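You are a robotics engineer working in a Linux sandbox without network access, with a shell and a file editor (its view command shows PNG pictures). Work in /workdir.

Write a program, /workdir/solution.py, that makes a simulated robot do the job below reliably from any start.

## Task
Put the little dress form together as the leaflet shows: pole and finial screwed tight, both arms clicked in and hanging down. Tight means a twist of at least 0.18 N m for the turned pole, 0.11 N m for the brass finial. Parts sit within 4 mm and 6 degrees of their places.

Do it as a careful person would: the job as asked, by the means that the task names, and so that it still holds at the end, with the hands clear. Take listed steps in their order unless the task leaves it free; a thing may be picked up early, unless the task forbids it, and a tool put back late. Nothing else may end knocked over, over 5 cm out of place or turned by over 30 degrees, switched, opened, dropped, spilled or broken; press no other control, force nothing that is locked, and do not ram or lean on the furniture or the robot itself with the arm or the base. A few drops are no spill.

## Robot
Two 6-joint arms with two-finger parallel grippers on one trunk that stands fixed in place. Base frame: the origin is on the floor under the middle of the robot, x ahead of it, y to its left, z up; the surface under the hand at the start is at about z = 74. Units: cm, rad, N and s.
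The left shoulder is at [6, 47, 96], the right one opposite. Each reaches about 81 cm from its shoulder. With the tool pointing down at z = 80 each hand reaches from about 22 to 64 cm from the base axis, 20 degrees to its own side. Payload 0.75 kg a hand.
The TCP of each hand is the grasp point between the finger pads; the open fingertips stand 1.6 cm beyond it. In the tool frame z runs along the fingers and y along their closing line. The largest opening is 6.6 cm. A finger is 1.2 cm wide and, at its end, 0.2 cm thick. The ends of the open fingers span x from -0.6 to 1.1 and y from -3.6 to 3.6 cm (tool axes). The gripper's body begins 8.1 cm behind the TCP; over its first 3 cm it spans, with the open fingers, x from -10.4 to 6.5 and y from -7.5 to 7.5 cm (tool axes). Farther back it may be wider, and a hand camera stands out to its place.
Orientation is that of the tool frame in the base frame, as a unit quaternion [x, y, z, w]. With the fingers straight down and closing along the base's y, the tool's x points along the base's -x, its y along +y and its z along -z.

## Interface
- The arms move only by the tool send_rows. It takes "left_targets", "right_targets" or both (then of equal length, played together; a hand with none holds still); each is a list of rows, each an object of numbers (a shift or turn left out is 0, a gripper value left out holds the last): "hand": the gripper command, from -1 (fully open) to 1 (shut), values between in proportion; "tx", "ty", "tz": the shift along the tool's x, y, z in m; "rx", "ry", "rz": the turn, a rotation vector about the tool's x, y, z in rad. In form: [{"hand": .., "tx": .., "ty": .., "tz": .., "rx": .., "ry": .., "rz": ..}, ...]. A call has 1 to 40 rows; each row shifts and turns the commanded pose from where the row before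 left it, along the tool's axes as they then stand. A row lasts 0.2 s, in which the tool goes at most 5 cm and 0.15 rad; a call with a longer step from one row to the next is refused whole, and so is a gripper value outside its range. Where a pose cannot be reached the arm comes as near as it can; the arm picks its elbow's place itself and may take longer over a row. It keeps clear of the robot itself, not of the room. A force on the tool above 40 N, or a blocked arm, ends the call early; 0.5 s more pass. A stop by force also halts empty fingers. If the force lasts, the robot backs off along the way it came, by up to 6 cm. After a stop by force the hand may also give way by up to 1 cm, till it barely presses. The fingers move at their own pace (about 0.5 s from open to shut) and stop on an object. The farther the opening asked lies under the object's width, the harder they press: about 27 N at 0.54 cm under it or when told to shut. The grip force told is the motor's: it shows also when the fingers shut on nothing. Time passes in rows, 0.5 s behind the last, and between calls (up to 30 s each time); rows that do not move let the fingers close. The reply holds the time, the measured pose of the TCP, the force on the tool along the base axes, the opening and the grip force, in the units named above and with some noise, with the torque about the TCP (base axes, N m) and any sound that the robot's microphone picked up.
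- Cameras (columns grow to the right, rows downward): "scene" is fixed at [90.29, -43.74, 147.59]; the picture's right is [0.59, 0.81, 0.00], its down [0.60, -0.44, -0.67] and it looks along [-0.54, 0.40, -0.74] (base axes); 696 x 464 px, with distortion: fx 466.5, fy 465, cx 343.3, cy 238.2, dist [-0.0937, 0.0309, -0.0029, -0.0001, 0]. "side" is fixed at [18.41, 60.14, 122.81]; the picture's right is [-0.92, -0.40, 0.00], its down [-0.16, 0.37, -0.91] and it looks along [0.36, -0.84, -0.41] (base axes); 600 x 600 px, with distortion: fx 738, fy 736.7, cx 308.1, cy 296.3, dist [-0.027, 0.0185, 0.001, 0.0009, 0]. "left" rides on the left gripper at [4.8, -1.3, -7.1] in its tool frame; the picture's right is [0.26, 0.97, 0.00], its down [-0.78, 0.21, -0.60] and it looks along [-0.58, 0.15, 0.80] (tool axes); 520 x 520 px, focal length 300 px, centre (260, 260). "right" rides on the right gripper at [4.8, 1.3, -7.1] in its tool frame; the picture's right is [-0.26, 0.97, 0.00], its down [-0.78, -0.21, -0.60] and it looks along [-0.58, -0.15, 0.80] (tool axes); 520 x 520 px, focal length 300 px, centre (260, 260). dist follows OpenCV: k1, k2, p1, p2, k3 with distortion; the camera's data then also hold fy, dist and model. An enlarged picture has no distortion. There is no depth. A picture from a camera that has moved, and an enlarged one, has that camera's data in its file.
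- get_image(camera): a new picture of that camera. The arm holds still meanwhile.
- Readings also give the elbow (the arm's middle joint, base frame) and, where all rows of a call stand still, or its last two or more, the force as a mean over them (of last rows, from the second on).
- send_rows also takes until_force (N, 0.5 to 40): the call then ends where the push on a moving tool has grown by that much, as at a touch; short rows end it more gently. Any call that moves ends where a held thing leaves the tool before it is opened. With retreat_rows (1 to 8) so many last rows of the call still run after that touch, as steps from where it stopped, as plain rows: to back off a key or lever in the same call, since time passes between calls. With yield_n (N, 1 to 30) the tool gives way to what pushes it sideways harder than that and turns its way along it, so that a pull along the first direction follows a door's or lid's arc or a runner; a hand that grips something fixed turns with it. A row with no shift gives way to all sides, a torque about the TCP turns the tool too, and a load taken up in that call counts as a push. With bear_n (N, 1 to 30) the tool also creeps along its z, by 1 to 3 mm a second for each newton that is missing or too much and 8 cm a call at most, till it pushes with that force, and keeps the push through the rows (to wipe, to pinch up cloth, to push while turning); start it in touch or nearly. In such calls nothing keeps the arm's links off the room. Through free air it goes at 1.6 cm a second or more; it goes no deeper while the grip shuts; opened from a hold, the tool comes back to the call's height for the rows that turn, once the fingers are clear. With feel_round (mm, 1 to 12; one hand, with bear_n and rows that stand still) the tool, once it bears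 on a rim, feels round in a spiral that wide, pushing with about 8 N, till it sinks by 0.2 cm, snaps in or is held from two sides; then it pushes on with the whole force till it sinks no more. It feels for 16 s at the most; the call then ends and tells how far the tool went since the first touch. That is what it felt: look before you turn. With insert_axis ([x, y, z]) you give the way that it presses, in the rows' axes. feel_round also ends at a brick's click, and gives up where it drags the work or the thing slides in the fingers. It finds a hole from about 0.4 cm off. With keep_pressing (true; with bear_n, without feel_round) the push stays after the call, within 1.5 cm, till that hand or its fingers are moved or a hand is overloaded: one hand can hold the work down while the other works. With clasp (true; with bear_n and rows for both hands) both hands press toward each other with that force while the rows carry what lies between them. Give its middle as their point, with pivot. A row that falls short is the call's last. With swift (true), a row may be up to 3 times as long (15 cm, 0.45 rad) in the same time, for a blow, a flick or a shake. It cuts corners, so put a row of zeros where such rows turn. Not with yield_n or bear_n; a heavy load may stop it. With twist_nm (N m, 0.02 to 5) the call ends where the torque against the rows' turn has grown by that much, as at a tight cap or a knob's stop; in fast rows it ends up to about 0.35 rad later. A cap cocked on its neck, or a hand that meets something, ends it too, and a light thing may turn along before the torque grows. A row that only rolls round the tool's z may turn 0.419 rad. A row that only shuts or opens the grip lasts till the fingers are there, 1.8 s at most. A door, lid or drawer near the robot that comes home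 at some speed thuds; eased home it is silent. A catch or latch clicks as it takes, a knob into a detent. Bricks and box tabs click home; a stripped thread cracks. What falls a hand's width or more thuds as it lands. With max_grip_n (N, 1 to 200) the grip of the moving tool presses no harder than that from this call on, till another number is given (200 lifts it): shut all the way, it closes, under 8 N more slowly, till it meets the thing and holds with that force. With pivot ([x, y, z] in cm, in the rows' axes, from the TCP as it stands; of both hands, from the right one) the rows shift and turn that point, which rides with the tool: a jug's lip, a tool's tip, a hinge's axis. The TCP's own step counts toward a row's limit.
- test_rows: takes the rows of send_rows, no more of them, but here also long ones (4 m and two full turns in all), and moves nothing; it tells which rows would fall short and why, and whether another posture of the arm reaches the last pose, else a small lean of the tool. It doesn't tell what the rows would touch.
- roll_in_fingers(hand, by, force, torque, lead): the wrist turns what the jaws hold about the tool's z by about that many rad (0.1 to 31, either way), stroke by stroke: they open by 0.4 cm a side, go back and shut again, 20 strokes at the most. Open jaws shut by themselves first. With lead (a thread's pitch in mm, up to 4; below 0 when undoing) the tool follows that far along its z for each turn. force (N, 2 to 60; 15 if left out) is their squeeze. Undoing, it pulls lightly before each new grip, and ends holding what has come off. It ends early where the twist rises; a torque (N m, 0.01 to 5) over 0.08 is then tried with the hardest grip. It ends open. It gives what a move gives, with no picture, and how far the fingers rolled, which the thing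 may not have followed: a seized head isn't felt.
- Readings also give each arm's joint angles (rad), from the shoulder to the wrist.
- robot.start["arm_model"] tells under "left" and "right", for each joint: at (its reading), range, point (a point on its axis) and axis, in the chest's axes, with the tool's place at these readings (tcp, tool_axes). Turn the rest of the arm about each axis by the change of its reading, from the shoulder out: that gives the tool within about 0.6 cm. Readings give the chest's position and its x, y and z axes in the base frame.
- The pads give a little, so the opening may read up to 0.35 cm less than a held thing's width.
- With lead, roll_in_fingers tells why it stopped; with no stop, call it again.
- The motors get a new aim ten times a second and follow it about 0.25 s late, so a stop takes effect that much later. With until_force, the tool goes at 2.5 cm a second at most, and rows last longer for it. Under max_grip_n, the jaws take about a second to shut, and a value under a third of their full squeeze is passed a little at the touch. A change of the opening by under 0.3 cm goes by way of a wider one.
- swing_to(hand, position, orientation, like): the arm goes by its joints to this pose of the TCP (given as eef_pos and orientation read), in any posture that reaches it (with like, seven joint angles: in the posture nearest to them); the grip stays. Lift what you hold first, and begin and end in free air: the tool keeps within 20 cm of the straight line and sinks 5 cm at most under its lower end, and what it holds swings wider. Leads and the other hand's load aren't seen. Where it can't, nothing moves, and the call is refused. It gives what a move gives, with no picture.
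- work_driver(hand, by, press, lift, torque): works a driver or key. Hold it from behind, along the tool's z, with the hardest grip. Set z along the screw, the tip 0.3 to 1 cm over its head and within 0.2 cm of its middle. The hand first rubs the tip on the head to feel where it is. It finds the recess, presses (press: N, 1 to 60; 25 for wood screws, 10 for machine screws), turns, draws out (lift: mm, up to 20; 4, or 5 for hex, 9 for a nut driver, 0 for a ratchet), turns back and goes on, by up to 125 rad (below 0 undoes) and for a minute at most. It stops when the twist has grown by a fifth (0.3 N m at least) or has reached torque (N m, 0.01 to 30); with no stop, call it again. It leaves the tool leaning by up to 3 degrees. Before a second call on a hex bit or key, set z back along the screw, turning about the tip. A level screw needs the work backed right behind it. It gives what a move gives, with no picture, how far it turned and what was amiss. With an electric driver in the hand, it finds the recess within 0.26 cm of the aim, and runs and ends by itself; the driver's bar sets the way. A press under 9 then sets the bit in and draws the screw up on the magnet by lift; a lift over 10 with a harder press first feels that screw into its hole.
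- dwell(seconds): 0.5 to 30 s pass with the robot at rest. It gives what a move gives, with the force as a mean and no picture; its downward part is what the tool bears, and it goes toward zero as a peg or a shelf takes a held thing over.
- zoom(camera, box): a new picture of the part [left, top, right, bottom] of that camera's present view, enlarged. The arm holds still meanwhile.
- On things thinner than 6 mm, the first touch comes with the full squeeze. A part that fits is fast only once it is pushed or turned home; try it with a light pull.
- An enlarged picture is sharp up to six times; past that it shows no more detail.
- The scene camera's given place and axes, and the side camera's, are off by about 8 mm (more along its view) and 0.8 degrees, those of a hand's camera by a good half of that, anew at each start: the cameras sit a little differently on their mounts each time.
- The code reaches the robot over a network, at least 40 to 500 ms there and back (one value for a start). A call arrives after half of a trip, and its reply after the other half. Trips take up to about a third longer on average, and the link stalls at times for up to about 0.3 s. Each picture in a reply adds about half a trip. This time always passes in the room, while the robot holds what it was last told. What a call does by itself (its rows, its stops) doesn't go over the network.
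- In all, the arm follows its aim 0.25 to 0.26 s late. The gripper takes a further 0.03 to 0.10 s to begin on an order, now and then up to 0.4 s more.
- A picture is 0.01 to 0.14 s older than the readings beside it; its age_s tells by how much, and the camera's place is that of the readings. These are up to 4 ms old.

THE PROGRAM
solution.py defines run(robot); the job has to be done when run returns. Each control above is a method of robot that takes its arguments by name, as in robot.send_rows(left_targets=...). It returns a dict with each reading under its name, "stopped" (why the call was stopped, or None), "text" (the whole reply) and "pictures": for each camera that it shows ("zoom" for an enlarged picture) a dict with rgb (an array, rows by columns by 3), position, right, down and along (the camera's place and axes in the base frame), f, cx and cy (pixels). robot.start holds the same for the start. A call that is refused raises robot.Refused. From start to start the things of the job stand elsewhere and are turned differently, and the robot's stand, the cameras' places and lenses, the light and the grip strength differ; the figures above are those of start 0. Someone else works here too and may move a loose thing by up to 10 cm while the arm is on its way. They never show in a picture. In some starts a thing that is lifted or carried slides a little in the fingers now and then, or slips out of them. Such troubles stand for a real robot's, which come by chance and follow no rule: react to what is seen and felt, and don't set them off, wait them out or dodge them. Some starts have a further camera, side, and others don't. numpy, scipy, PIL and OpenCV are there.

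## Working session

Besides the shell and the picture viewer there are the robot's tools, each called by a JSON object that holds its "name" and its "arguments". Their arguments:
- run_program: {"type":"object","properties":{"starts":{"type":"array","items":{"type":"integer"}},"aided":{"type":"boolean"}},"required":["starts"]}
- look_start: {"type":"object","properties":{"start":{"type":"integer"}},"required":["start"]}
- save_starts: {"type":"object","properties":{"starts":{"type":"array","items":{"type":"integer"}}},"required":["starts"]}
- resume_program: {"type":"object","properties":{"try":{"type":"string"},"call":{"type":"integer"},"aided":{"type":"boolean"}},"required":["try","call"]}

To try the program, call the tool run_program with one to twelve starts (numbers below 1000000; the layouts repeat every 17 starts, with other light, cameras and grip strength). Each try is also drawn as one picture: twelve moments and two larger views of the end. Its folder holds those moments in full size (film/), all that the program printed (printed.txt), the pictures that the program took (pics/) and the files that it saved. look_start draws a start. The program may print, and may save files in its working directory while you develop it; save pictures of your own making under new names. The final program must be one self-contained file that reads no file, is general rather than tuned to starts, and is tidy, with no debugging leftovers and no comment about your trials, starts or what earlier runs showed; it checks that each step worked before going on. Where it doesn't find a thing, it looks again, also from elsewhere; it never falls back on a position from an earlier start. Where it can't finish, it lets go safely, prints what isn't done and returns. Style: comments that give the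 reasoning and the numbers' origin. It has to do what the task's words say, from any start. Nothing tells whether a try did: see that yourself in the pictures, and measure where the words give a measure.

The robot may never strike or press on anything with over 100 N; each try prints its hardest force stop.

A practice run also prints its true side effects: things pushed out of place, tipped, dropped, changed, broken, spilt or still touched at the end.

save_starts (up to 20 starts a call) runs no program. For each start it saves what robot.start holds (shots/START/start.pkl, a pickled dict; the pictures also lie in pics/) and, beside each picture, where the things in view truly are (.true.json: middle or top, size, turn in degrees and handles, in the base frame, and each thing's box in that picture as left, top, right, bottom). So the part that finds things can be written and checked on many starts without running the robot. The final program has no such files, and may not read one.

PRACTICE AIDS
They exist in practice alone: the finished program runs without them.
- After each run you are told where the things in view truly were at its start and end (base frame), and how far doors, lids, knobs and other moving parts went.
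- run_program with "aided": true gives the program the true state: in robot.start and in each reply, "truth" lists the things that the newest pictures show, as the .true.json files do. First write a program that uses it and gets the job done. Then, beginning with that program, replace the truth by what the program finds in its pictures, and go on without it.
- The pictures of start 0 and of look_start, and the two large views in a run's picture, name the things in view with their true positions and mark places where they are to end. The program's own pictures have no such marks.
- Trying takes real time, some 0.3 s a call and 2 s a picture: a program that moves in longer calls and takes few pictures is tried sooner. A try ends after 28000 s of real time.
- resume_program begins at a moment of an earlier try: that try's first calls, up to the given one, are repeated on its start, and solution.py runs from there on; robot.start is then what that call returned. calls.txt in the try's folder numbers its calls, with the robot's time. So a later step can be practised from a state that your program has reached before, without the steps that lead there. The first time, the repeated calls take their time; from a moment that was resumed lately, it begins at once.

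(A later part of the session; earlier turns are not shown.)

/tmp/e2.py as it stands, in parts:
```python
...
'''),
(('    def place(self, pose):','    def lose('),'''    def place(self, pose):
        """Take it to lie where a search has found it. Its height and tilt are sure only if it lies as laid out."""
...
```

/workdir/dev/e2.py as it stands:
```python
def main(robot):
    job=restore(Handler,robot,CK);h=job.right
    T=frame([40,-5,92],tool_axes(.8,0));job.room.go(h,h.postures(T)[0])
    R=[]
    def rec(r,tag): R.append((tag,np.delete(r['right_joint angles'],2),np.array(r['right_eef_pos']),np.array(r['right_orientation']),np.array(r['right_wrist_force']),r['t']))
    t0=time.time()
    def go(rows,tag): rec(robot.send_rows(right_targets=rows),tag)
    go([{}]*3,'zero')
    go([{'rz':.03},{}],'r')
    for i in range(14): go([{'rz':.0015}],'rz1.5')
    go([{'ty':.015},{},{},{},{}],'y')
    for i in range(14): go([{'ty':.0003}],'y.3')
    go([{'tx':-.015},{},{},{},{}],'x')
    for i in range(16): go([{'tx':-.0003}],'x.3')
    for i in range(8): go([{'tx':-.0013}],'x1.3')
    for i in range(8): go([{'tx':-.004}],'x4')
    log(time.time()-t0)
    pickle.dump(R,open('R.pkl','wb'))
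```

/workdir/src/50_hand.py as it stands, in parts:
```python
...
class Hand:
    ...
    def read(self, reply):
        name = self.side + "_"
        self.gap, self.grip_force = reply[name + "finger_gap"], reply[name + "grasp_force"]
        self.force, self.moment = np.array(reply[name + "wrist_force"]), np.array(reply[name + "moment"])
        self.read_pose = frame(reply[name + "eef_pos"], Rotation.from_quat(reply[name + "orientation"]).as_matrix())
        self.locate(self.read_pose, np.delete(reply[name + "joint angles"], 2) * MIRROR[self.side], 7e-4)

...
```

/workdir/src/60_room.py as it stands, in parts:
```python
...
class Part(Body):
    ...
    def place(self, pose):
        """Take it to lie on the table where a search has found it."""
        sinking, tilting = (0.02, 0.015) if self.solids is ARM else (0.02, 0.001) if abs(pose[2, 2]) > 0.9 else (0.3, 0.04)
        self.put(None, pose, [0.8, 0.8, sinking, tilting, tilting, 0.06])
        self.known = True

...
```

```bash
cd /workdir; cat src/85_fitting.py src/87_screwing.py src/89_hanging.py
```

```text
# ---------------------------------------------------------------------------------------------
# Fitting: bringing a held part onto its stud or into its hole
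# ---------------------------------------------------------------------------------------------
class Fitter(Carrier):
    def offer(self, hand, mate, out):
        """The tool's pose that holds its part `out` cm off the seat; a round part keeps its turn."""
        part, seat = hand.held, mate.base.pose @ shifted(mate.seat, mate.out * out)
        if part not in self.arms:
            seat = frame(seat[:3, 3], turn_between(part.pose[:3, 2], seat[:3, 2]) @ part.pose[:3, :3])
        return self.tool_for(hand, seat)

    def standing_out(self, part, mate):
        """How far the part is off its seat: along the way in, and aside."""
        off = (inverse(mate.base.pose) @ part.pose)[:3, 3] - mate.seat[:3, 3]
        return off @ mate.out, np.linalg.norm(np.cross(off, mate.out))

    def seated(self, part, mate, within=0.3):
        """The task allows 4 mm and 6 degrees; a quarter of that is kept for the error of the look."""
        return self.standing_out(part, mate)[0] < within and \
            angle_between(part.pose[:3, 2], mate.base.pose[:3, 2]) < 4.5 * DEG

    def watch(self, hand, mate):
        """Bring the other hand's camera up, looking as nearly along the line on which the fingers
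        close as they allow: a held part can swivel about that line."""
        observer, mouth = self.room.other(hand), carry(mate.base.pose, mate.mouth)
        side = hand.pose[:3, 1] * np.sign(hand.pose[:3, 1] @ (observer.shoulder - mouth))
        return self.sight.aim(observer, mouth + np.outer([-0.5, 0, 0.5], UP), 20,
                              from_about(heading(side), 20 * DEG), but=[mate.base, hand.held], part=hand.held)

    @staticmethod
    def round_joint(part, mate):
        """Points that a picture of the joint should take in."""
        mouth = carry(mate.base.pose, mate.mouth)
        return np.vstack([part.corners, mouth + (2.5 + 0.3 * part.size) * np.vstack([np.eye(3), -np.eye(3)])])

    def look_at_mate(self, camera, part, mate):
        """True if the part shows and its base does not belie it. A held part may have slid or
        swivelled between the pads since the last look, but not across them."""
        if isinstance(part.parent, Linkage):
            self.belief.loosen(part.slot, [0.15, 0.02, 0.15, 0.01, 0.03, 0.01])
        for _ in range(2):
            # A touch shifts the foot, and sways the torso on its rod.
            self.belief.loosen(self.foot.slot, [0.04, 0.04, 0, 0, 0, 0])
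            if mate.base is self.torso:
                self.belief.loosen(self.torso.slot, [0.02, 0.02, 0.02, 0.004, 0.004, 0])
            part_seen, base_seen = self.sight.look(camera, part, mate.base, points=self.round_joint(part, mate))
            if part_seen and base_seen is not False:
                return True
        return False

    def insert(self, hand, mate):
        """Peck: come down lightly, and if the part lands beside the mouth, lift it and look again.
        Pressing on would swivel it in the fingers. The watching camera is least sure of the
        distance, so the hand's own looks across that, and later pecks aim beyond and short."""
        part, camera = hand.held, self.room.other(hand).camera
        for beyond in (0, 0, 0.2, -0.2, 0.35, -0.35):
            hand.glide(self.offer(hand, mate, mate.entry + 1.6))
            hand.way_out = hand.pose
            hand.feed(self.offer(hand, mate, mate.entry + 1.2), gain=0.8)
            if not self.look_at_mate(camera, part, mate):
                raise Trouble(f"the {part.name} is not seen over the {mate.base.name}")
            self.sight.look(hand.camera, part, mate.base, points=self.round_joint(part, mate))
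            aside = beyond * level(heading(part.centre - camera.pose[:3, 3]))
            for out in (0.9, 0.65, 0.4):
                hand.feed(shifted(self.offer(hand, mate, mate.entry + out), aside))
            hand.push(shifted(self.offer(hand, mate, mate.entry - 0.8), aside), 3.5, 0.25, 0.3)
            # A thread holds as soon as it is on, so there the arm's readings have to do if the look fails.
            seen = self.look_at_mate(camera, part, mate) or mate.loose > 0
            if seen and self.standing_out(part, mate)[0] < max(mate.entry - 0.35, (mate.entry + mate.loose) / 2):
                return
        raise Trouble(f"the {part.name} does not go onto the {mate.base.name}")

    def mount(self, part):
        """Set a round part onto its stud. One that has stuck there is drawn off and set on anew."""
        mate = self.mates[part]
        approach = mate.entry + 2

        def goals():
            return [(0, mate.base.pose @ mate.seat @ frame(R=about(2, yaw))) for yaw in YAWS]

        def chooser():
            return self.choose(part, self.grasps(part), goals(), approach, self.hands, True)

        move = self.arrange(part, chooser) if part.parent is None else chooser()
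        if move is None:
            raise Trouble(f"no hand gets at the {part.name}")
        hand, camera = move.hand, self.room.other(move.hand).camera
        if part.parent is None:
            self.take(part, move)
            self.go(hand, self.deliver(hand, goals(), approach, True).leaving)
        else:
            self.close_on(hand, part, move.grasp, move.taking)
            self.attach(hand, part, move.grasp)
            hand.way_out = self.offer(hand, mate, mate.entry + 1.6)
        self.sight.look(hand.camera, part, mate.base)
        if not self.watch(hand, mate):
            raise Trouble(f"no camera gets a view of the {mate.base.name}")
        if mate.base is self.torso:
            self.belief.loosen(self.torso.slot, [0.1] * 3 + [0.003] * 3)
        if not self.look_at_mate(camera, part, mate):
            raise Trouble(f"the {part.name} is not seen over the {mate.base.name}")
        self.insert(hand, mate)
        for force in (4.5, 7, 9):
            hand.push(self.offer(hand, mate, -1.0), force, 0.4)
            self.look_at_mate(camera, part, mate)
            out = self.standing_out(part, mate)[0] - mate.loose
            if out < 0.3:
                break
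        if out > max(mate.entry / 2, 0.3):
            raise Trouble(f"the {part.name} sticks on the {mate.base.name}")
        seat = mate.base.pose @ shifted(mate.seat, mate.out * mate.loose)
        seat[:3, :3] = turn_between(part.pose[:3, 2], seat[:3, 2]) @ part.pose[:3, :3]
        hand.relax()
        self.let_go(hand, mate.base, seat, [0.04, 0.04, 0.1 + abs(out), 0.01, 0.01, 0.05])
        self.confirm(self.room.other(hand), part, mate, mate.loose + 0.3)

    def view_mate(self, hand, part, mate, swing=0.0):
        """Bring a free hand's camera up for a look at the joint from that hand's side."""
        seat = (mate.base.pose @ mate.seat)[:3, 3]
        self.sight.aim(hand, seat + UP, 20, from_about(heading(hand.shoulder - seat) + swing, 20 * DEG),
                       but=[part, mate.base], part=part)

    def confirm(self, hand, part, mate, within=0.3):
        """See that the part sits on its seat. If no view shows it there at all, it counts as lost,
        unless the whole form has been shifted."""
        for swing in (0.6, -0.6, None):
            if self.look_at_mate(hand.camera, part, mate):
                break
            if swing is None:
                if self.sight.look(hand.camera, part.root) != [False]:
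                    part.lose()
                raise Trouble(f"the {part.name} is not seen on the {mate.base.name}")
            self.view_mate(hand, part, mate, swing)
        if not self.seated(part, mate, within):
            raise Trouble(f"the {part.name} does not sit right on the {mate.base.name}")
# ---------------------------------------------------------------------------------------------
# Screwing: long strokes of the last joint, with the fingers straight down the part's axis
# ---------------------------------------------------------------------------------------------
ROLLS = np.linspace(-2.9, 2.9, 30)


class Screwer(Fitter):
    def over(self, part, R):
        """The tool on the part's axis at its holding height, turned about like R."""
        height, _, beyond = HOLDS[part.name]
        return frame(carry(part.pose, UP * (height + beyond)), turn_between(R[:, 2], -UP) @ R)

    def straddle(self, hand, part):
        """Lower the open fingers round a part that stands on the stack."""
        tool = self.over(part, tool_axes(heading(part.centre - hand.shoulder)))
        rise = carry(part.pose, part.points)[:, 2].max() + TIP + 0.8 - tool[2, 3]
        postures = hand.postures(tool)[:1] + hand.postures(shifted(tool, UP * rise), 0.02)[:1]
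        if len(postures) < 2:
            raise Trouble(f"the {hand.side} arm does not reach over the {part.name}")
        self.go(hand, [np.r_[postures[0][:5], roll] for roll in ROLLS[::3]] + postures, HOLDS[part.name][1] + 1.6)
        if not self.sight.look(hand.camera, part, part.parent)[0]:
            raise Trouble(f"the {part.name} is not seen on its stud")
        hand.settle(shifted(self.over(part, hand.pose[:3, :3]), UP * rise), 0.3, 1)
        hand.glide(self.over(part, hand.pose[:3, :3]))

    def sweep(self, hand):
        """The widest range through which the last joint can turn in this posture."""
        postures = np.c_[np.tile(hand.joints[:5], (len(ROLLS), 1)), ROLLS]
        # The other hand's fingers may be just under these, round the torso's neck.
        free = (self.room.clearance(hand, postures, None, [], self.stack()) > 0.2) & (roomy(postures) > 0.3) \
            & (self.room.clearance(hand, postures, None, [], [*self.stack(), self.room.other(hand)]) > 0.7)
        runs = [ROLLS[list(run)] for ok, run in itertools.groupby(range(len(ROLLS)), free.__getitem__) if ok]
        run = max(runs, key=len, default=[])
        if len(run) < 6:
            raise Trouble(f"the {hand.side} hand has no room to turn")
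        return run[0], run[-1]

    def regrip(self, hand, part, roll, squeeze):
        """Open a little, turn the empty fingers to `roll`, centre them and grip again.
        Returns the twist that the empty turn took."""
        hand.grip(HOLDS[part.name][1] + 1.0)
        way = np.sign(roll - hand.joints[5])
        hand.roll(roll - hand.joints[5])
        friction = way * hand.moment[2]
        self.belief.loosen(self.foot.slot, [0.15, 0.15, 0, 0, 0, 0])
        self.belief.loosen(part.slot, [0, 0, 0.08, 0, 0, 0])
        if self.sight.look(hand.camera, part, part.parent) == [False, False]:
            raise Trouble(f"the {part.name} is not between the fingers")
        hand.settle(self.over(part, hand.pose[:3, :3]), 0.12, 2)
        hand.grip(0, squeeze)
        self.check_grip(hand, part)
        return friction

    @staticmethod
    def check_grip(hand, part):
        if abs(hand.gap - HOLDS[part.name][1]) > 0.4:
            raise Trouble(f"the fingers are {hand.gap:.1f} cm apart on the {part.name}")

    def wrench(self, hand, twist):
        """Turn on in small steps, since a stop lets the joint spring back, till the twist reads so
        high three times over. Returns the most that it did. It ends early where the twist falls
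        off, for slipping fingers soon squeeze the part out sideways. Pressing down keeps the foot
        from turning on the table."""
        hand.feed(shifted(hand.pose, -UP * 0.25), UP, 0)
        twists, most = [0, 0], 0
        while len(twists) < 16 and most < twist and np.mean(twists[-3:]) > most - twist / 6:
            hand.roll(0.025)
            twists.append(hand.moment[2])
            most = max(most, np.mean(twists[-3:]))
        hand.relax()
        return most

    def screw(self, hand, part, tight, squeeze):
        """Turn the part in till the twist is well over `tight`. The reading includes the last
        joint's friction, which shows when the empty fingers turn back."""
        self.straddle(hand, part)
        low, high = self.sweep(hand)
        turned, frictions, margin, snug = 0.0, [], 1.45, False
        while turned < 70:  # the threads take up to 6 turns, and the fingers slip a little
            frictions.append(self.regrip(hand, part, max(low, hand.joints[5] - 1.2) if snug else low, squeeze))
            if not snug:
                hand.feed(shifted(hand.pose, -UP * 0.15), UP, 0)
                snug = hand.roll(high - 0.25 - hand.joints[5], twist_nm=0.6 * tight)
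                turned += hand.joints[5] - low
                self.check_grip(hand, part)
            if snug:
                friction = max(np.median(frictions), 0.03)
                twist = self.wrench(hand, 1.6 * tight + friction) - friction
                self.check_grip(hand, part)
                if twist >= margin * tight:
                    return self.release(hand, part)
                # Squeeze harder next time, and settle for a little less.
                turned, squeeze, margin = turned + 4, squeeze + 2, max(margin - 0.05, 1.25)
                snug = twist > 0.6 * tight
        raise Trouble(f"the {part.name} does not get tight")

    def steady(self, hand):
        """Hold the torso's neck from the side, under the cap, so that it cannot turn on its rod."""
        neck, options = carry(self.torso.pose, UP * 18.95), []
        for pitch, swing in itertools.product((90, 100), range(-45, 46, 15)):
            R = tool_axes(heading(neck - hand.shoulder) + swing * DEG, pitch * DEG)
            tool = frame(neck - R[:, 2] * 1.1, R)
            rated = self.rate(hand, [tool @ frame((0, 0, -back)) for back in (0, 3, 7)], 4.8, [], self.stack())
            if rated:
                options.append((rated[0], Grasp(inverse(self.torso.pose) @ tool, 2.95, 0), rated[1]))
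        if not options:
            raise Trouble(f"the {hand.side} arm does not reach the torso's neck")
        self.close_on(hand, self.torso, *min(options, key=lambda option: option[0])[1:])
        self.belief.loosen(self.torso.slot, [0.1, 0.1, 0.03, 0.007, 0.007, 0.02])
# ---------------------------------------------------------------------------------------------
# Hanging the padded arms: one hand pushes the peg, the other backs the form at its finial
# ---------------------------------------------------------------------------------------------
class Hanger(Screwer):
    def __init__(self, robot):
        super().__init__(robot)
        self.hung_by = {}

    def present(self, holder, mate, goal):
        """Turn the torso on its rod, by the tight finial, till the seat is turned like goal.
        The holder keeps its grip, with its camera where it sees that shoulder from above."""
        low, high = self.sweep(holder)
        for _ in range(5):
            turning = -turn_of(goal[:3, :3] @ (self.torso.pose @ mate.seat)[:3, :3].T)[2]
            facing = turn_of(turn_between(holder.pose[:3, 0] * [1, 1, 0], -goal[:3, 0]))[2]
            aside = -1 if holder is self.left else 1
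            views = holder.joints[5] - facing + aside * np.pi / 3 + np.array([-2, 0, 2]) * np.pi
            view = min(views, key=lambda roll: abs(roll - np.clip(roll, low, high)))
            view = np.clip(view, low, high)
            start = np.clip(view - turning, low, high)
            if abs(turning) < 4 * DEG and abs(holder.joints[5] - view) < 0.3 and holder.grip_force > 5:
                return
            self.regrip(holder, self.finial, start, 18)
            turned = np.clip(start + turning, low, high) - holder.joints[5]
            holder.roll(turned)
            self.torso.local = self.torso.local @ frame(R=about(2, -turned))
            self.belief.loosen(self.torso.slot, [0, 0, 0, 0, 0, 0.04])
            self.sight.look(holder.camera, self.torso)
        raise Trouble("the torso does not turn on its rod")

    def look_at_peg(self, holder, hand, mate):
        """From above and from behind; True if the arm shows in both views."""
        arm = hand.held
        points = carry(self.torso.pose, mate.mouth) + 4.5 * np.vstack([np.eye(3), -np.eye(3)])
        for sd in ([0.15, 0.03, 0.15, 0.04, 0.04, 0.02], [0.6, 0.05, 0.6, 0.15, 0.15, 0.1]):
            self.belief.loosen(arm.slot, sd)
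            seen = [self.sight.look(h.camera, arm, self.torso, points=points) for h in (holder, hand)]
            if any(pair[0] for pair in seen) and any(pair[1] for pair in seen) and \
                    not any(pair[0] is False for pair in seen):
                return True
        return False

    def press(self, holder, hand, mate):
        """Lean on the peg, harder step by step till it snaps, and let off again. The holder leans
        against it with 0.77 of that: the ratio of the two heights above the foot."""
        axis, mouth = -self.torso.pose[:3, :3] @ mate.out, carry(self.torso.pose, mate.mouth)
        bases = {h: h.command for h in (holder, hand)}

        def lean(*forces):
            targets = {}
            for h, share, point in ((hand, 1, mouth), (holder, -0.77, holder.pose[:3, 3])):
                commands = [bases[h] + h.lean(share * force * axis, point) for force in forces]
                targets[h.side + "_targets"], h.command = h.rows(commands) + [{}], commands[-1]
            reply = self.robot.send_rows(**targets)
            for h in bases:
                h.read(reply)
                if reply["stopped"]:
                    h.command, h.way = h.joints, np.zeros(6)
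            return not reply["stopped"]

        force = 0
        while force < 8 and not self.clicked():  # it takes about 3 N
            force += 1
            if not lean(force):
                return
        if force:
            lean(*range(force - 1, -1, -1))

    def clicked(self):
        return self.robot.sounds[-1:] in (["snap"], ["click"])

    def plug(self, holder, hand, mate):
        """Feed the peg in. A miss is hardly felt, since the form gives way, but it is seen."""
        arm = hand.held
        for _ in range(6):
            hand.glide(self.offer(hand, mate, PEG + 1.5))
            hand.way_out = hand.pose
            for outs in ((1.9,), (1.7, 1.5, 1.3)):
                for out in outs:
                    hand.feed(self.offer(hand, mate, out))
                if not self.look_at_peg(holder, hand, mate):
                    raise Trouble("the padded arm is not seen at the shoulder")
            axis = -self.torso.pose[:3, :3] @ mate.out
            for out in (1.15, 0.95, 0.75, 0.5):
                hand.feed(self.offer(hand, mate, out), axis, 0.3)
            self.belief.loosen(self.torso.slot, [0.1, 0.1, 0.02, 0.005, 0.005, 0.03])
            if self.look_at_peg(holder, hand, mate) and self.standing_out(arm, mate)[0] < PEG - 0.25:
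                for out in (0.25, 0):
                    hand.feed(self.offer(hand, mate, out), axis, 0.3)
                self.press(holder, hand, mate)
                if self.clicked():
                    return
        raise Trouble("the padded arm does not click in")

    def hang(self, arm, mate):
        """Plug a padded arm in. One that hangs askew or stands out is gripped and pressed anew."""
        holder, hand, lying = self.worker, self.helper, arm.parent is None
        if lying:
            self.hung_by[arm] = self.arrange(arm, lambda: self.fetch_arm(arm))
        move = self.hung_by[arm]
        self.straddle(holder, self.finial)
        self.present(holder, mate, move.goal)
        if lying:
            self.take(arm, move)
            # As the arm now lies in the fingers, the torso may have to turn once more.
            move.grasp.local = inverse(arm.local)
            goals = [(0.6 * (angle_between(seat[:3, 0], move.goal[:3, 0]) > 5 * DEG), seat) for seat in self.shoulders()]
            onward = self.deliver(hand, goals, OFF_SHOULDER, True, self.stack())
            self.hung_by[arm] = onward._replace(grasp=move.grasp)
            self.present(holder, mate, onward.goal)
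            self.go(hand, onward.leaving)
        else:
            self.close_on(hand, arm, move.grasp, move.leaving[:2])
            self.attach(hand, arm, move.grasp)
        self.belief.loosen(self.torso.slot, [0.1, 0.1, 0.05, 0.007, 0.007, 0.02])
        self.belief.loosen(arm.slot, [0.2, 0.04, 0.2, 0.07, 0.06, 0.02])
        if not self.look_at_peg(holder, hand, mate):
            raise Trouble("the padded arm is not seen at the shoulder")
        self.robot.sounds.clear()
        if lying:
            self.plug(holder, hand, mate)
        else:
            hand.glide(self.offer(hand, mate, 0))
            self.press(holder, hand, mate)
        self.let_go(hand, self.torso, self.torso.pose @ mate.seat, [0.15, 0.03, 0.03, 0.05, 0.01, 0.01], 1.4)
        self.confirm(hand, arm, mate)
        self.release(holder, self.finial)
```

```bash
cd /workdir; rm -rf /tmp/src_ctx8; cp -r src /tmp/src_ctx8; python3 - <<'E'
s=open('/tmp/e2.py').read()
i=s.index("(('    def place(self, pose):'")
s=s[:i].rstrip().rstrip(',')+')\n'
open('/tmp/e2b.py','w').write(s)
E
python3 /tmp/e2b.py; cat dev/off.py; cat dev/ed.py; dev/lg 043_start44 280 350 160 | head -90
```

```text
exec(open('/workdir/dev/lib.py').read())
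import os
os.makedirs('/tmp/off',exist_ok=True);os.chdir('/tmp/off')
exec(open('/workdir/dev/harness.py').read())
def log(*a): _print(*a)
print=_print
class Fake:
    Refused=KeyError
def offline(path,cls=None):
    d=pickle.load(open('/workdir/'+path,'rb'));r=Fake();r.start=pickle.load(open('/workdir/shots/0/start.pkl','rb'))
    job=restore(cls or Job,r,d)
    for h,x in zip(job.hands,d['hands']): h.linkage.joints=x['joints']
    return job
def picture_of(run,call):
    d='/workdir/runs/'+run;calls=sorted(int(os.path.basename(f)[1:].split('_')[0]) for f in glob.glob(d+'/v[0-9]*.jpg'))
    f=sorted((f for f in glob.glob(d+'/pics/*.png') if not os.path.basename(f).startswith('000')),key=lambda f:int(os.path.basename(f).split('_')[0]))[calls.index(call)]
    p=json.load(open(f[:-4]+'.json'));p['rgb']=cv2.imread(f)[:,:,::-1].copy();return p
def show_to(job,p):
    job.robot.robot.get_image=lambda camera:dict(pictures={camera:p});job.robot.robot.zoom=lambda camera,box:dict(pictures={'zoom':p})
def replay(run,call):
    """the job as it was before this picture was measured"""
    job=offline('runs/%s/st/%d.pkl'%(run,call));d=pickle.load(open('/workdir/runs/%s/st/%d.pkl'%(run,call),'rb'))
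    for h,x in zip(job.hands,d['hands']): h.gap=x['gap']
    show_to(job,picture_of(run,call));cam=[c for c in job.belief.nodes if isinstance(c,Camera) and c.name==d['camera']][0]
    return job,cam,[job.parts[i] for i in d['first']]
def edit(p,*pairs):
    p='/workdir/'+p;s=open(p).read()
    for a,b in pairs:
        if isinstance(a,tuple):
            i=s.index(a[0]);j=len(s) if a[1] is None else s.index(a[1],i);s=s[:i]+b+s[j:]
        else:
            assert s.count(a)>=1,(p,a);s=s.replace(a,b)
    open(p,'w').write(s)
280 v280_left f300 foot 1.01/0/0.6, dish 0.94/8/0.8 d[-0.06 -0.01  0.11], pole 0.36/6/0.5, cap 1.00/3/1.0
280 v280_left f300 foot 1.01/0/0.6, dish 0.94/8/0.8 d[-0.06 -0.01  0.11], cap 1.00/3/1.0, pole 0.50/6/0.7 d[-0.76  0.76 -1.12]
281  r follow38 20.36 -1.69 89.21 F -0 3 0.1 q [ 1.4   0.23  2.08 -1.14  0.38  1.57]
281 >> aim right    True cpu 0.4
282 v282_right f784 foot 0.98/1/0.4, dish 0.91/1/1.0, torso 0.89/1/0.5, pole 0.30/2/0.4 d[ 0.1  -0.12  0.16]
282 v282_right f784 foot 0.98/1/0.4, dish 0.91/1/1.0, torso 0.89/1/0.5, pole 0.49/9/0.4 d[-0.55  0.53  1.92]
283 v283_right f788 foot 0.97/0/0.4, dish 0.90/1/1.0, torso 0.91/1/0.5, pole 0.30/1/0.4 d[ 0.08 -0.11  0.12]
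283 v283_right f788 foot 0.97/0/0.4, dish 0.90/1/1.0, torso 0.91/1/0.5, pole 0.45/9/0.4 d[-0.65  0.64  1.88]
283 PRINT Step 3, the pole, screwed tight: the turned pole is not seen over the iron foot. ['main', 'main', 'finish', 'work', 'f', 'screw_pole', 'put_on', 'moun
283 >> recover
283 >> free_hand left
285  l relax1 35.63 13.98 85.79 F -0 0 0.5
286  l grip1 35.61 14.02 85.79 F -2 0 0.6 gap 2.48 0.1
286 >> free_hand right
288  r relax1 20.32 -1.70 89.12 F -0 2 0.2
289  r grip1 20.32 -1.70 89.12 F 0 2 -0.3 gap 6.59 0.0
289 >> look_round
290  l follow24 34.00 39.05 110.22 F 0 0 0.7 q [-0.29 -0.45  1.91 -0.01  1.35  0.01]
291  r follow38 34.00 -38.86 110.21 F 0 -2 -1.2 q [ 0.29 -0.45  1.91  0.02  1.35 -0.02]
292 v292_scene f719 torso 0.92/0/0.8
293 v293_side f988 foot 0.99/0/0.5, dish 0.91/0/1.0, torso 0.90/1/1.0, collar 0.90/0/1.0, finial 0.90/0/1.0, arm 0.77/0/1.0
294  l follow12 30.36 26.62 102.78 F 0 -1 -0.8 q [-0.64 -0.21  1.92 -0.13  1.33  0.17]
294 >> aim left      True cpu 0.1
295 v295_left f300 foot 0.89/1/0.8 d[ 0.09 -0.04 -0.03], dish 0.79/1/0.9, torso 0.84/1/0.7, finial 0.86/0/1.0, arm 0.91/1/0.6
296  l follow17 33.50 2.42 103.21 F -4 5 -1.9 q [-0.99  0.52  0.91 -0.12  1.59  0.11]
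296 >> aim left      True cpu 0.1
297 v297_left f300 foot 0.87/0/0.2, cap 0.97/0/1.0, collar 0.84/0/1.0, arm 0.66/0/1.0, arm 0.78/1/1.0
297 >> find turned pole  False cpu 3.1
298  l follow26 33.98 38.81 110.15 F -1 -0 -0.5 q [-0.28 -0.46  1.91 -0.03  1.34  0.02]
299  r follow12 30.62 -26.28 102.46 F 1 1 0.5 q [ 0.62 -0.21  1.93  0.16  1.3  -0.17]
299 >> aim right      True cpu 0.1
300 v300_right f300 collar 0.92/1/1.0 d[0.02 0.13 0.07], finial 0.93/0/1.0, arm 0.75/1/1.0, arm 0.82/1/1.0
300 >> find turned pole  False cpu 4.0
301  r follow17 33.93 -1.97 102.12 F -5 -7 -2.8 q [ 0.97  0.54  0.93  0.15  1.56 -0.11]
301 >> aim right      True cpu 0.1
302 v302_right f300 foot 0.88/0/0.7, dish 0.77/0/1.0, collar 0.87/0/0.5, cap 0.96/0/1.0, torso 0.89/1/0.8, arm 0.76/1/0.5
302 >> find turned pole  False cpu 4.9
303  r follow26 33.96 -38.81 110.33 F 1 -1 1.3 q [ 0.29 -0.46  1.92  0.02  1.33 -0.01]
304  l follow19 29.30 15.46 100.31 F -1 -0 -0.9 q [-1.08 -0.02  1.83  0.26  1.13 -1.17]
304 >> aim left      True cpu 0.1
305 v305_left f300 foot 0.97/1/0.7, dish 0.87/3/1.0, torso 0.89/0/0.5
305 >> find turned pole  False cpu 4.5
306  l follow16 29.53 -5.52 100.53 F 1 -4 1.5 q [-1.23  0.62  0.87  0.19  1.39 -0.93]
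306 >> aim left      True cpu 0.1
307 v307_left f300 foot 0.81/0/0.3, dish 0.78/1/0.3, collar 0.90/1/1.0, finial 0.93/0/1.0, arm 0.71/0/1.0
307 >> find turned pole  False cpu 4.2
308  l follow32 33.72 39.31 110.26 F 1 -0 0.3 q [-0.27 -0.47  1.92 -0.03  1.35  0.03]
309  r follow19 46.38 -31.26 103.49 F 1 1 0.9 q [ 0.28  0.25  1.35  0.21  1.57 -1.08]
309 >> aim right      True cpu 0.1
310 v310_right f300 finial 0.88/0/1.0, torso 0.91/0/1.0, arm 0.67/1/1.0, arm 0.84/0/0.7
310 >> find turned pole  False cpu 4.2
311  r follow13 41.26 -17.83 109.24 F -1 -1 -2.2 q [ 0.56  0.19  1.26  0.33  1.5  -0.77]
311 >> aim right      True cpu 0.1
312 v312_right f300 foot 0.86/0/0.6, dish 0.71/0/0.8, collar 0.93/1/1.0, torso 0.89/0/1.0, arm 0.87/1/0.6, arm 0.65/0/0.4
312 >> find turned pole  False cpu 5.0
313  r follow19 34.12 -38.72 110.81 F 1 1 0.5 q [ 0.29 -0.46  1.91  0.02  1.33 -0.01]
314  l follow22 34.07 25.11 104.42 F 0 -1 -0.9 q [-0.68  0.07  1.55 -0.01  1.66  0.91]
314 >> aim left      True cpu 0.2
315 v315_left f300 foot 0.83/1/0.8, dish 0.80/0/1.0, torso 0.85/2/0.4, cap 1.00/0/1.0, collar 0.85/0/1.0, arm 0.70/0/1.0, arm 0.81/1/1.0
315 >> find turned pole  False cpu 4.7
316  l follow17 37.82 3.23 101.75 F 4 -5 2.2 q [-0.9   0.75  0.56 -0.17  1.83  0.96]
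316 >> aim left      True cpu 0.1
317 v317_left f300 cap 0.91/0/1.0, collar 0.82/0/1.0, arm 0.71/0/1.0, arm 0.73/3/0.5 d[-0.01 -0.04  0.09]
317 >> find turned pole  False cpu 5.3
318  l follow26 33.95 39.14 110.44 F 0 -0 0.1 q [-0.27 -0.46  1.9  -0.03  1.35  0.03]
319  r follow17 26.54 -18.16 103.12 F 0 -0 -1.3 q [ 0.87 -0.03  1.71  0.17  1.46  0.69]
319 >> aim right      True cpu 0.2
320 v320_right f300 collar 0.88/1/1.0 d[0.05 0.13 0.03], cap 0.96/0/1.0, finial 0.96/0/1.0, arm 0.81/0/1.0, arm 0.84/0/1.0
320 >> find turned pole  False cpu 5.6
321  r follow17 21.74 4.49 101.44 F 1 -0 -0.5 q [1.28 0.54 0.94 0.01 1.51 0.8 ]
321 >> aim right      True cpu 0.1
322 v322_right f300 foot 0.97/0/0.7, dish 0.83/3/0.9, cap 0.92/0/1.0, collar 0.93/1/1.0, arm 0.88/0/0.8, arm 0.85/1/0.6
322 >> find turned pole  False cpu 6.1
323  r follow32 33.96 -39.05 110.21 F 0 -1 0.8 q [ 0.27 -0.46  1.93  0.04  1.34 -0.03]
324 v324_scene f719 torso 0.89/0/0.8
324 >> find turned pole  False cpu 7.2
325 v325_side f988 foot 0.99/0/0.5, dish 0.90/0/1.0, torso 0.91/0/1.0, collar 0.90/0/1.0, finial 0.90/0/1.0, arm 0.78/0/1.0
325 >> find turned pole  False cpu 7.2
326  l follow12 30.11 26.60 102.99 F -0 0 -0.5 q [-0.65 -0.22  1.92 -0.13  1.34  0.16]
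326 >> aim left      True cpu 0.1
327 v327_left f300 foot 0.91/1/0.8 d[ 0.09 -0.03 -0.02], dish 0.80/0/1.0, torso 0.83/0/0.7, finial 0.84/0/1.0, arm 0.84/1/0.6
327 >> find turned pole  False cpu 6.1
328  l follow17 33.91 2.63 103.07 F 3 -5 2.1 q [-0.98  0.52  0.92 -0.12  1.59  0.12]
328 >> aim left      True cpu 0.1
329 v329_left f300 foot 0.88/0/0.2, cap 0.97/0/1.0, collar 0.80/0/1.0, arm 0.67/0/1.0, arm 0.81/2/1.0
329 >> find turned pole  False cpu 6.0
330  l follow26 33.67 38.98 110.17 F 2 0 1.8 q [-0.28 -0.47  1.92 -0.02  1.34  0.01]
331  r follow13 30.57 -26.33 102.00 F 0 -1 -1.4 q [ 0.63 -0.2   1.94  0.15  1.3  -0.17]
331 >> aim right      True cpu 0.1
332 v332_right f300 collar 0.91/1/1.0 d[0.08 0.1  0.06], finial 0.89/0/1.0, arm 0.75/0/1.0, arm 0.76/1/1.0
```

```bash
cd /workdir; python3 dev/pics.py 043_start44 295 305 322 315 302 293; cat dev/lib.py; cat src/25_shapes.py
```

```text
import sys,pickle,time,glob,json
sys.path.insert(0,'/workdir/dev')
from sheet import sheet
for _f in sorted(glob.glob(__import__('os').environ.get('SRC','/workdir/src')+'/*.py')): exec(compile(open(_f).read(),_f,'exec'))
np.set_printoptions(precision=3,suppress=True,linewidth=200)
def draw(v,items,scale=1,screens=()):
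    im=cv2.resize(v.rgb,None,fx=scale,fy=scale,interpolation=cv2.INTER_CUBIC)
    for k,(pose,solids) in enumerate(items):
        e=Edges(v,solids,pose,[o for j,o in enumerate(items) if j!=k]+list(screens))
        for u,kind in zip(e.pixels(v,pose)[0],e.kind):
            x,y=np.round((u+0.5)*scale-0.5).astype(int); c=[(0,255,0),(0,255,255),(255,0,255)][int(kind)]
            im[y:y+min(scale,2),x:x+min(scale,2)]=c
    return im
# The parts, measured from enlarged pictures. Each has its origin in the middle of its underside,
# but for the padded arm: its origin is where the peg leaves the washer, the peg runs along x.
FOOT = [Lathe("iron", [(0, 0, 0), (0, 0, 5.484), (0.402, 0, 5.476), (0.512, 0, 5.405), (1.27, 0, 2.697),
                       (1.851, 0, 1.715), (2.2, 1, 1.7), (2.2, 0, 0)]),
        Lathe("steel", [(2.2, 0, 0), (2.2, 1, 0.29), (3.864, 0, 0.29), (4, 0, 0.19), (4, 0, 0)])]
DISH = [Lathe("brass", [(0, 0, 0.39), (0, 0, 2.362), (0.308, 0, 2.781), (1.42, 1, 2.784), (1.42, 1, 2.634),
                        (0.632, 1, 2.536), (0.424, 1, 0.339), (0, 0, 0.39)])]
POLE = [Lathe("wood", [(0, 0, 0), (0, 0, 1.368), (0.6, 0, 1.38), (1.12, 0, 0.9), (1.618, 0, 0.891),
                       (2.889, 0, 1.304), (3.593, 0, 1.283), (4.238, 0, 1.235), (5.212, 0, 0.906),
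                       (5.86, 0, 0.79), (6.15, 0, 1.17), (6.45, 1, 1.19), (6.5, 0, 0)]),
        Lathe("steel", [(6.5, 0, 0), (6.5, 1, 0.5), (12.178, 0, 0.495), (12.6, 0, 0.294), (12.6, 0, 0)])]
COLLAR = [Lathe("brass", [(0, 0, 0.55), (0, 0, 1.354), (0.14, 0, 1.51), (1.221, 1, 1.504), (1.375, 1, 1.356),
                          (1.38, 1, 0.62), (1.271, 1, 0.54), (0, 0, 0.55)])]
CAP = [Lathe("wood", [(0, 0, 0.3), (0, 0, 1.374), (0.136, 0, 1.527), (0.854, 0, 1.532), (0.998, 0, 1.163),
                      (1.004, 1, 0.279), (0, 0, 0.3)])]
FINIAL = [Lathe("brass", [(0, 0, 0), (0, 0, 0.831), (0.237, 0, 0.848), (0.633, 0, 0.601), (0.993, 0, 0.638),
                          (1.42, 0, 1.136), (2.337, 0, 1.206), (3.063, 0, 0.515), (3.584, 0, 0.102), (3.6, 0, 0)])]
SOCKET = np.array([5.0, 0.1, 15.48])  # mouth of the hole in the shoulder on the torso's +x side
TORSO = [Lathe("linen", [(0, 0, 0), (0, 0, 3.83, 0.08, 0.58, 0, 0.07), (1.2, 0, 3.95, 0.1, 0.6, 0, 0.07),
                         (2.56, 2, 4.03, 0.12, 0.61, 0.01, 0.07), (4.2, 0, 3.62, 0.13, 0.58, 0, 0.06),
                         (6.0, 0, 3.03, 0.08, 0.48, 0, 0.06), (7.72, 2, 2.59, 0, 0.35, 0, 0.04),
                         (9.4, 0, 2.77, -0.06, 0.37, 0, 0.04), (11, 0, 3.07, -0.17, 0.42, -0.05, 0, 0.22),
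                         (12.46, 2, 3.31, -0.2, 0.53, -0.07, 0.03, 0.75), (14, 0, 3.25, -0.24, 0.61, 0, 0, 0.09),
                         (15.6, 0, 2.92, 0.03, 0.88, 0.09, 0.11), (16.8, 0, 2.5, 0.25, 1.01, 0.13, 0.26),
                         (17.6, 0, 1.87, 0.15, 0.55, 0.08, 0.08), (18.38, 2, 1.4, 0.1, 0.01),
                         (20, 1, 1.31, 0, 0.01), (20, 0, 0)]),
         Lathe("brass", [(20, 0, 0), (20, 1, 0.235), (21.81, 0, 0.235), (21.9, 0, 0.16), (21.9, 0, 0)])]
TORSO += [Lathe("wood", [(3.6, 0, 0.31), (3.92, 0, 1.045), (4.92, 1, 1.05), (5, 0, 0.97), (5, 0, 0.44),
                         (4.87, 1, 0.31), (3.6, 0, 0.31)], frame(SOCKET * [0, 1, 1], about(1, s * np.pi / 2)))
          for s in (1, -1)]
ARM = [Lathe("linen", [(-14.55, 0, 0), (-14.52, 0, 0.22), (-14.3, 0, 0.5), (-13.84, 0, 0.63), (-7, 0, 0.87),
                       (0, 0, 1.08), (0.51, 0, 0.95), (0.82, 0, 0.69), (1, 0, 0.3), (1, 0, 0)],
             frame((-1.11, 0, 0.4), about(1, 0.074))),
       Lathe("wood", [(-0.6, 0, 0), (-0.6, 0, 0.95), (0, 1, 0.95), (0, 0, 0)], frame(R=about(1, np.pi / 2))),
       Lathe("brass", [(0, 0, 0), (0, 1, 0.295), (0.74, 0, 0.29), (0.98, 0, 0.15), (0.98, 0, 0)],
             frame(R=about(1, np.pi / 2)))]
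```

View /tmp/s.png

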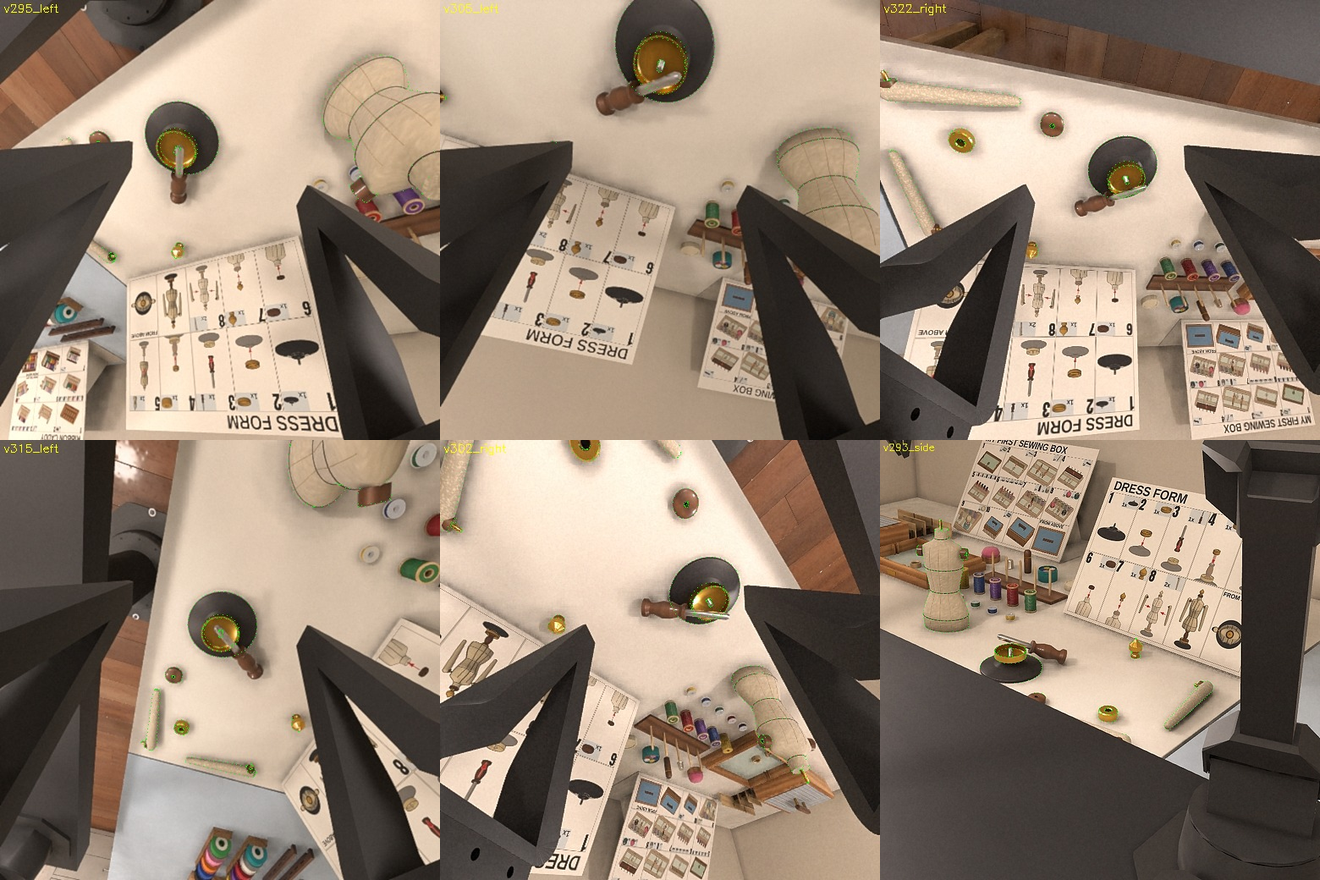

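```bash
cd /workdir; cat src/20_solids.py; cat src/40_belief.py | sed -n 1,70p
```

```text
# ---------------------------------------------------------------------------------------------
# Solids: what edges they show to a camera and what they hide
# ---------------------------------------------------------------------------------------------
OUTLINE, CREASE, TAPE = 0, 1, 2


def section_terms(phi):
    """Terms of a cross-section's radius. The last is the torso's bust, on the -y side."""
    off_front = np.abs((phi + 1.5 * np.pi) % (2 * np.pi) - np.pi)
    return np.stack([np.ones_like(phi), np.sin(phi), np.cos(2 * phi), np.sin(3 * phi),
                     np.cos(4 * phi), np.exp(-((off_front - 0.42) / 0.33) ** 2)], -1)


class Lathe:
    """A solid round its z axis. Profile rows run up the outside and down a bore:
    (height, kind of edge there, radius, further terms of an unround section)."""
    CELLS = 50  # per cm, in the table that tells inside from outside

    def __init__(self, colour, profile, pose=np.eye(4)):
        self.colour, self.pose = colour, pose
        rows = np.array([list(row) + [0] * (8 - len(row)) for row in profile], float)
        self.z, self.kind, self.radius = rows[:, 0], rows[:, 1], rows[:, 2:]
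        self.round = not self.radius[:, 1:].any()
        self.floor = self.z.min() - 0.1
        corners = np.c_[self.radius[:, 0], self.z - self.floor] * self.CELLS
        table = np.zeros(corners.max(0).astype(int)[::-1] + 8, np.uint8)
        corners[self.radius[:, 0] == 0, 0] = -5
        cv2.fillPoly(table, [np.round(corners * 16).astype(np.int32)], 1, shift=4)
        # Shrunk a little, so that a point on the surface does not hide itself.
        self.inside = cv2.erode(table, np.ones((5, 5), np.uint8))
        self.middle = UP * (self.z.min() + self.z.max()) / 2
        self.reach = np.hypot(np.abs(self.radius).sum(1), self.z - self.middle[2]).max()
        self.run = np.r_[0, np.cumsum(np.hypot(np.diff(self.z), np.diff(self.radius[:, 0])))]

    def surface(self, k, phi):
        """Point, tangent round the axis and tangent along the profile at row k (fractional)."""
        i = np.clip(k.astype(int), 0, len(self.z) - 2)
        rise, growth = np.diff(self.z)[i], np.diff(self.radius, axis=0)[i]
        terms = self.radius[i] + growth * (k - i)[:, None]
        if self.round:
            r, r_phi, r_k = terms[:, 0], 0 * k, growth[:, 0]
        else:
            basis = section_terms(phi)
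            r, r_k = (terms * basis).sum(1), (growth * basis).sum(1)
            r_phi = ((terms * section_terms(phi + 1e-3)).sum(1) - r) / 1e-3
        c, s = np.cos(phi), np.sin(phi)
        return (np.c_[r * c, r * s, self.z[i] + rise * (k - i)],
                np.c_[r_phi * c - r * s, r_phi * s + r * c, 0 * k], np.c_[r_k * c, r_k * s, rise])

    def facing(self, k, phi, eye):
        point, round_axis, along = self.surface(k, phi)
        return (unit(np.cross(round_axis, along)) * unit(eye - point)).sum(1)

    def edge_spots(self, eye, gap):
        """(k, phi, kind, runs along the profile) of edges seen from eye, about gap apart."""
        last = len(self.z) - 1
        rings = [i for i in range(last) if self.radius[i, 0] > 0]
        counts = [max(8, int(2 * np.pi * self.radius[i, 0] / gap)) for i in rings]
        k = np.repeat(rings, counts).astype(float)
        phi = np.concatenate([(np.arange(n) + i % 2 / 2) * 2 * np.pi / n for i, n in zip(rings, counts)])
        below, above = (self.facing((k + d) % last, phi, eye) for d in (-1e-3, 1e-3))
        kind = np.where(below * above < 0, OUTLINE, self.kind[k.astype(int)])
        shown = (below * above < 0) | ((kind > 0) & (np.minimum(below, above) > 0.25 * (kind == TAPE)))
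        # Between the rings the outline lies where the surface turns away from the eye.
        steps = np.interp(np.arange(gap / 2, self.run[-1], gap), self.run, np.arange(last + 1))
        around = np.linspace(0, 2 * np.pi, 37)
        f = self.facing(np.repeat(steps, 37), np.tile(around, len(steps)), eye).reshape(-1, 37)
        i, j = np.nonzero(f[:, :-1] * f[:, 1:] < 0)
        limb = around[j] + around[1] * f[i, j] / (f[i, j] - f[i, j + 1])
        return (np.r_[k[shown], steps[i]], np.r_[phi[shown], limb], np.r_[kind[shown], 0 * i],
                np.r_[np.zeros(shown.sum(), bool), np.ones(len(i), bool)])

    def edges(self, eye, gap):
        k, phi, kind, lengthwise = self.edge_spots(carry(inverse(self.pose), eye), gap)
        point, round_axis, along = self.surface(k, phi)
        tangent = unit(np.where(lengthwise[:, None], along, round_axis))
        return carry(self.pose, point), tangent @ self.pose[:3, :3].T, kind

    def skin(self, eye, count=60):
        """Points spread over the side that faces the eye."""
        fine = np.linspace(0, len(self.z) - 1, 200)
        area = np.cumsum(np.gradient(np.interp(fine, np.arange(len(self.z)), self.run))
                         * np.interp(fine, np.arange(len(self.z)), self.radius[:, 0]) + 1e-9)
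        k = np.interp((np.arange(count) + 0.5) / count * area[-1], area, fine)
        phi = np.arange(count) * 2.39996  # the golden angle spreads them evenly
        front = self.facing(k, phi, carry(inverse(self.pose), eye)) > 0.35
        return carry(self.pose, self.surface(k[front], phi[front])[0])

    def hides(self, points, eye):
        back = inverse(self.pose)
        points, eye = carry(back, points), carry(back, eye)
        ray = unit(eye - points)
        nearest = ((self.middle - points) * ray).sum(1)
        half = np.sqrt(np.maximum(self.reach ** 2 + nearest ** 2 - ((self.middle - points) ** 2).sum(1), 0))
        start = np.maximum(nearest - half, 0.03)
        end = np.minimum(nearest + half, np.linalg.norm(eye - points, axis=1))
        hit = end > start
        if hit.any():
            t = start[hit, None] + (end - start)[hit, None] * np.linspace(0, 1, 50) ** 1.5
            x, y, z = np.moveaxis(points[hit, None] + ray[hit, None] * t[..., None], -1, 0)
            r = np.hypot(x, y)
            if not self.round:
                terms = np.stack([np.interp(z, self.z[1:-1], c[1:-1]) for c in self.radius.T], -1)
                r *= terms[..., 0] / (terms * section_terms(np.arctan2(y, x))).sum(-1)
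            rows, columns = self.inside.shape
            hit[hit] = self.inside[np.clip(np.rint((z - self.floor) * self.CELLS).astype(int), 0, rows - 1),
                                   np.minimum(np.rint(r * self.CELLS).astype(int), columns - 1)].any(1)
        return hit


class Block:
    """A convex solid given by its corners."""

    def __init__(self, corners):
        self.corners = np.array(corners, float)
        hull = ConvexHull(self.corners)
        self.planes = np.unique(hull.equations.round(4), axis=0)
        ridges = {tuple(sorted(pair)) for face in hull.simplices for pair in itertools.combinations(face, 2)}
        self.shell = np.vstack([np.linspace(a, b, int(np.linalg.norm(a - b) / 2.5) + 2)
                                for a, b in self.corners[np.array(list(ridges))]])
        self.shell = np.unique(self.shell.round(2), axis=0)

    def distance(self, points):
        """A lower bound of the distance from the solid; negative inside."""
        return (points @ self.planes[:, :3].T + self.planes[:, 3]).max(-1)

    def hides(self, points, eye, margin=0.08):
        a = points @ self.planes[:, :3].T + self.planes[:, 3] - margin
        b = self.planes[:, :3] @ eye + self.planes[:, 3] - margin
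        crossing = a / np.where(a == b, 1, a - b)
        enter, leave = np.where(a > 0, crossing, 0).max(1), np.where(b > 0, crossing, 1).min(1)
        return (enter < leave) & ~((a > 0) & (b > 0)).any(1)


def box(x, y, z):
    return Block(list(itertools.product(x, y, z)))


def hidden(points, eye, screens):
    """Which points lie behind one of the screens, each a (pose, solids) pair."""
    out = np.zeros(len(points), bool)
    for pose, solids in screens:
        back = inverse(pose)
        local, local_eye = carry(back, points), carry(back, eye)
        for solid in solids:
            if not out.all():
                out[~out] = solid.hides(local[~out], local_eye)
    return out
# ---------------------------------------------------------------------------------------------
# Belief: one Kalman filter over the arms' errors, the cameras' mounts and the parts' poses
# ---------------------------------------------------------------------------------------------
class Belief:
    """Holds the joint covariance. Each node keeps its own estimate and takes corrections."""

    def __init__(self):
        self.covariance, self.nodes = np.zeros((0, 0)), []

    def add(self, node, sd):
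        node.belief, node.slot = self, len(self.covariance) + np.arange(len(sd))
        self.covariance = np.pad(self.covariance, (0, len(sd)))
        self.nodes.append(node)
        self.forget(node.slot, sd)

    def forget(self, slot, sd):
        self.covariance[slot], self.covariance[:, slot] = 0, 0
        self.loosen(slot, sd)

    def loosen(self, slot, sd):
        self.covariance[slot, slot] += np.square(sd)

    def save(self):
        return self.covariance.copy(), [dict(vars(node)) for node in self.nodes]

    def restore(self, saved):
        self.covariance = saved[0].copy()
        for node, state in zip(self.nodes, saved[1]):
            vars(node).update(state)

    def blank(self):
        return np.zeros((6, len(self.covariance)))

    def spread(self, H):
        return H @ self.covariance @ H.T

    def update(self, H, information, evidence):
        """Take in a measurement of H @ state, given in information form (may be singular)."""
        PH = self.covariance @ H.T
        gain = PH @ np.linalg.inv(np.eye(len(H)) + information @ H @ PH)
        self.covariance -= gain @ information @ PH.T
        self.covariance = (self.covariance + self.covariance.T) / 2
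        change = gain @ evidence
        for node in self.nodes:
            node.correct(change[node.slot])


class Linkage:
    """Where an arm's tool truly is. The readings are off by joint offsets (the task's 2 to 6
    degrees) and by the place of the arm's base; a small wandering error covers the rest."""
    SD = np.r_[0.03, 0.02, 0.02, 0.05, 0.04, 0.04, [0.5] * 3, 0.007, 0.007, 1e-4]
    WANDER_SD = np.r_[[0.07] * 3, [0.003] * 3]

    def __init__(self, belief, side):
        self.shoulder, self.joints = SHOULDER[side], np.zeros(6)
        self.errors = np.zeros(18)  # joint offsets, twist of the base, wandering twist of the tool
        belief.add(self, np.r_[self.SD, self.WANDER_SD])

    def correct(self, change):
        self.errors = self.errors + change

    def base(self):
        return nudged(frame(self.shoulder), self.errors[6:12]) @ frame(-self.shoulder)

    def tool(self, q):
        T = self.base() @ chain(self.shoulder, q + self.errors[:6])[0]
        return frame(T[..., :3, 3] + self.errors[12:15], turn(self.errors[15:]) @ T[..., :3, :3])

    def postures(self, T):
        """The joint readings at which the tool truly is at T."""
```

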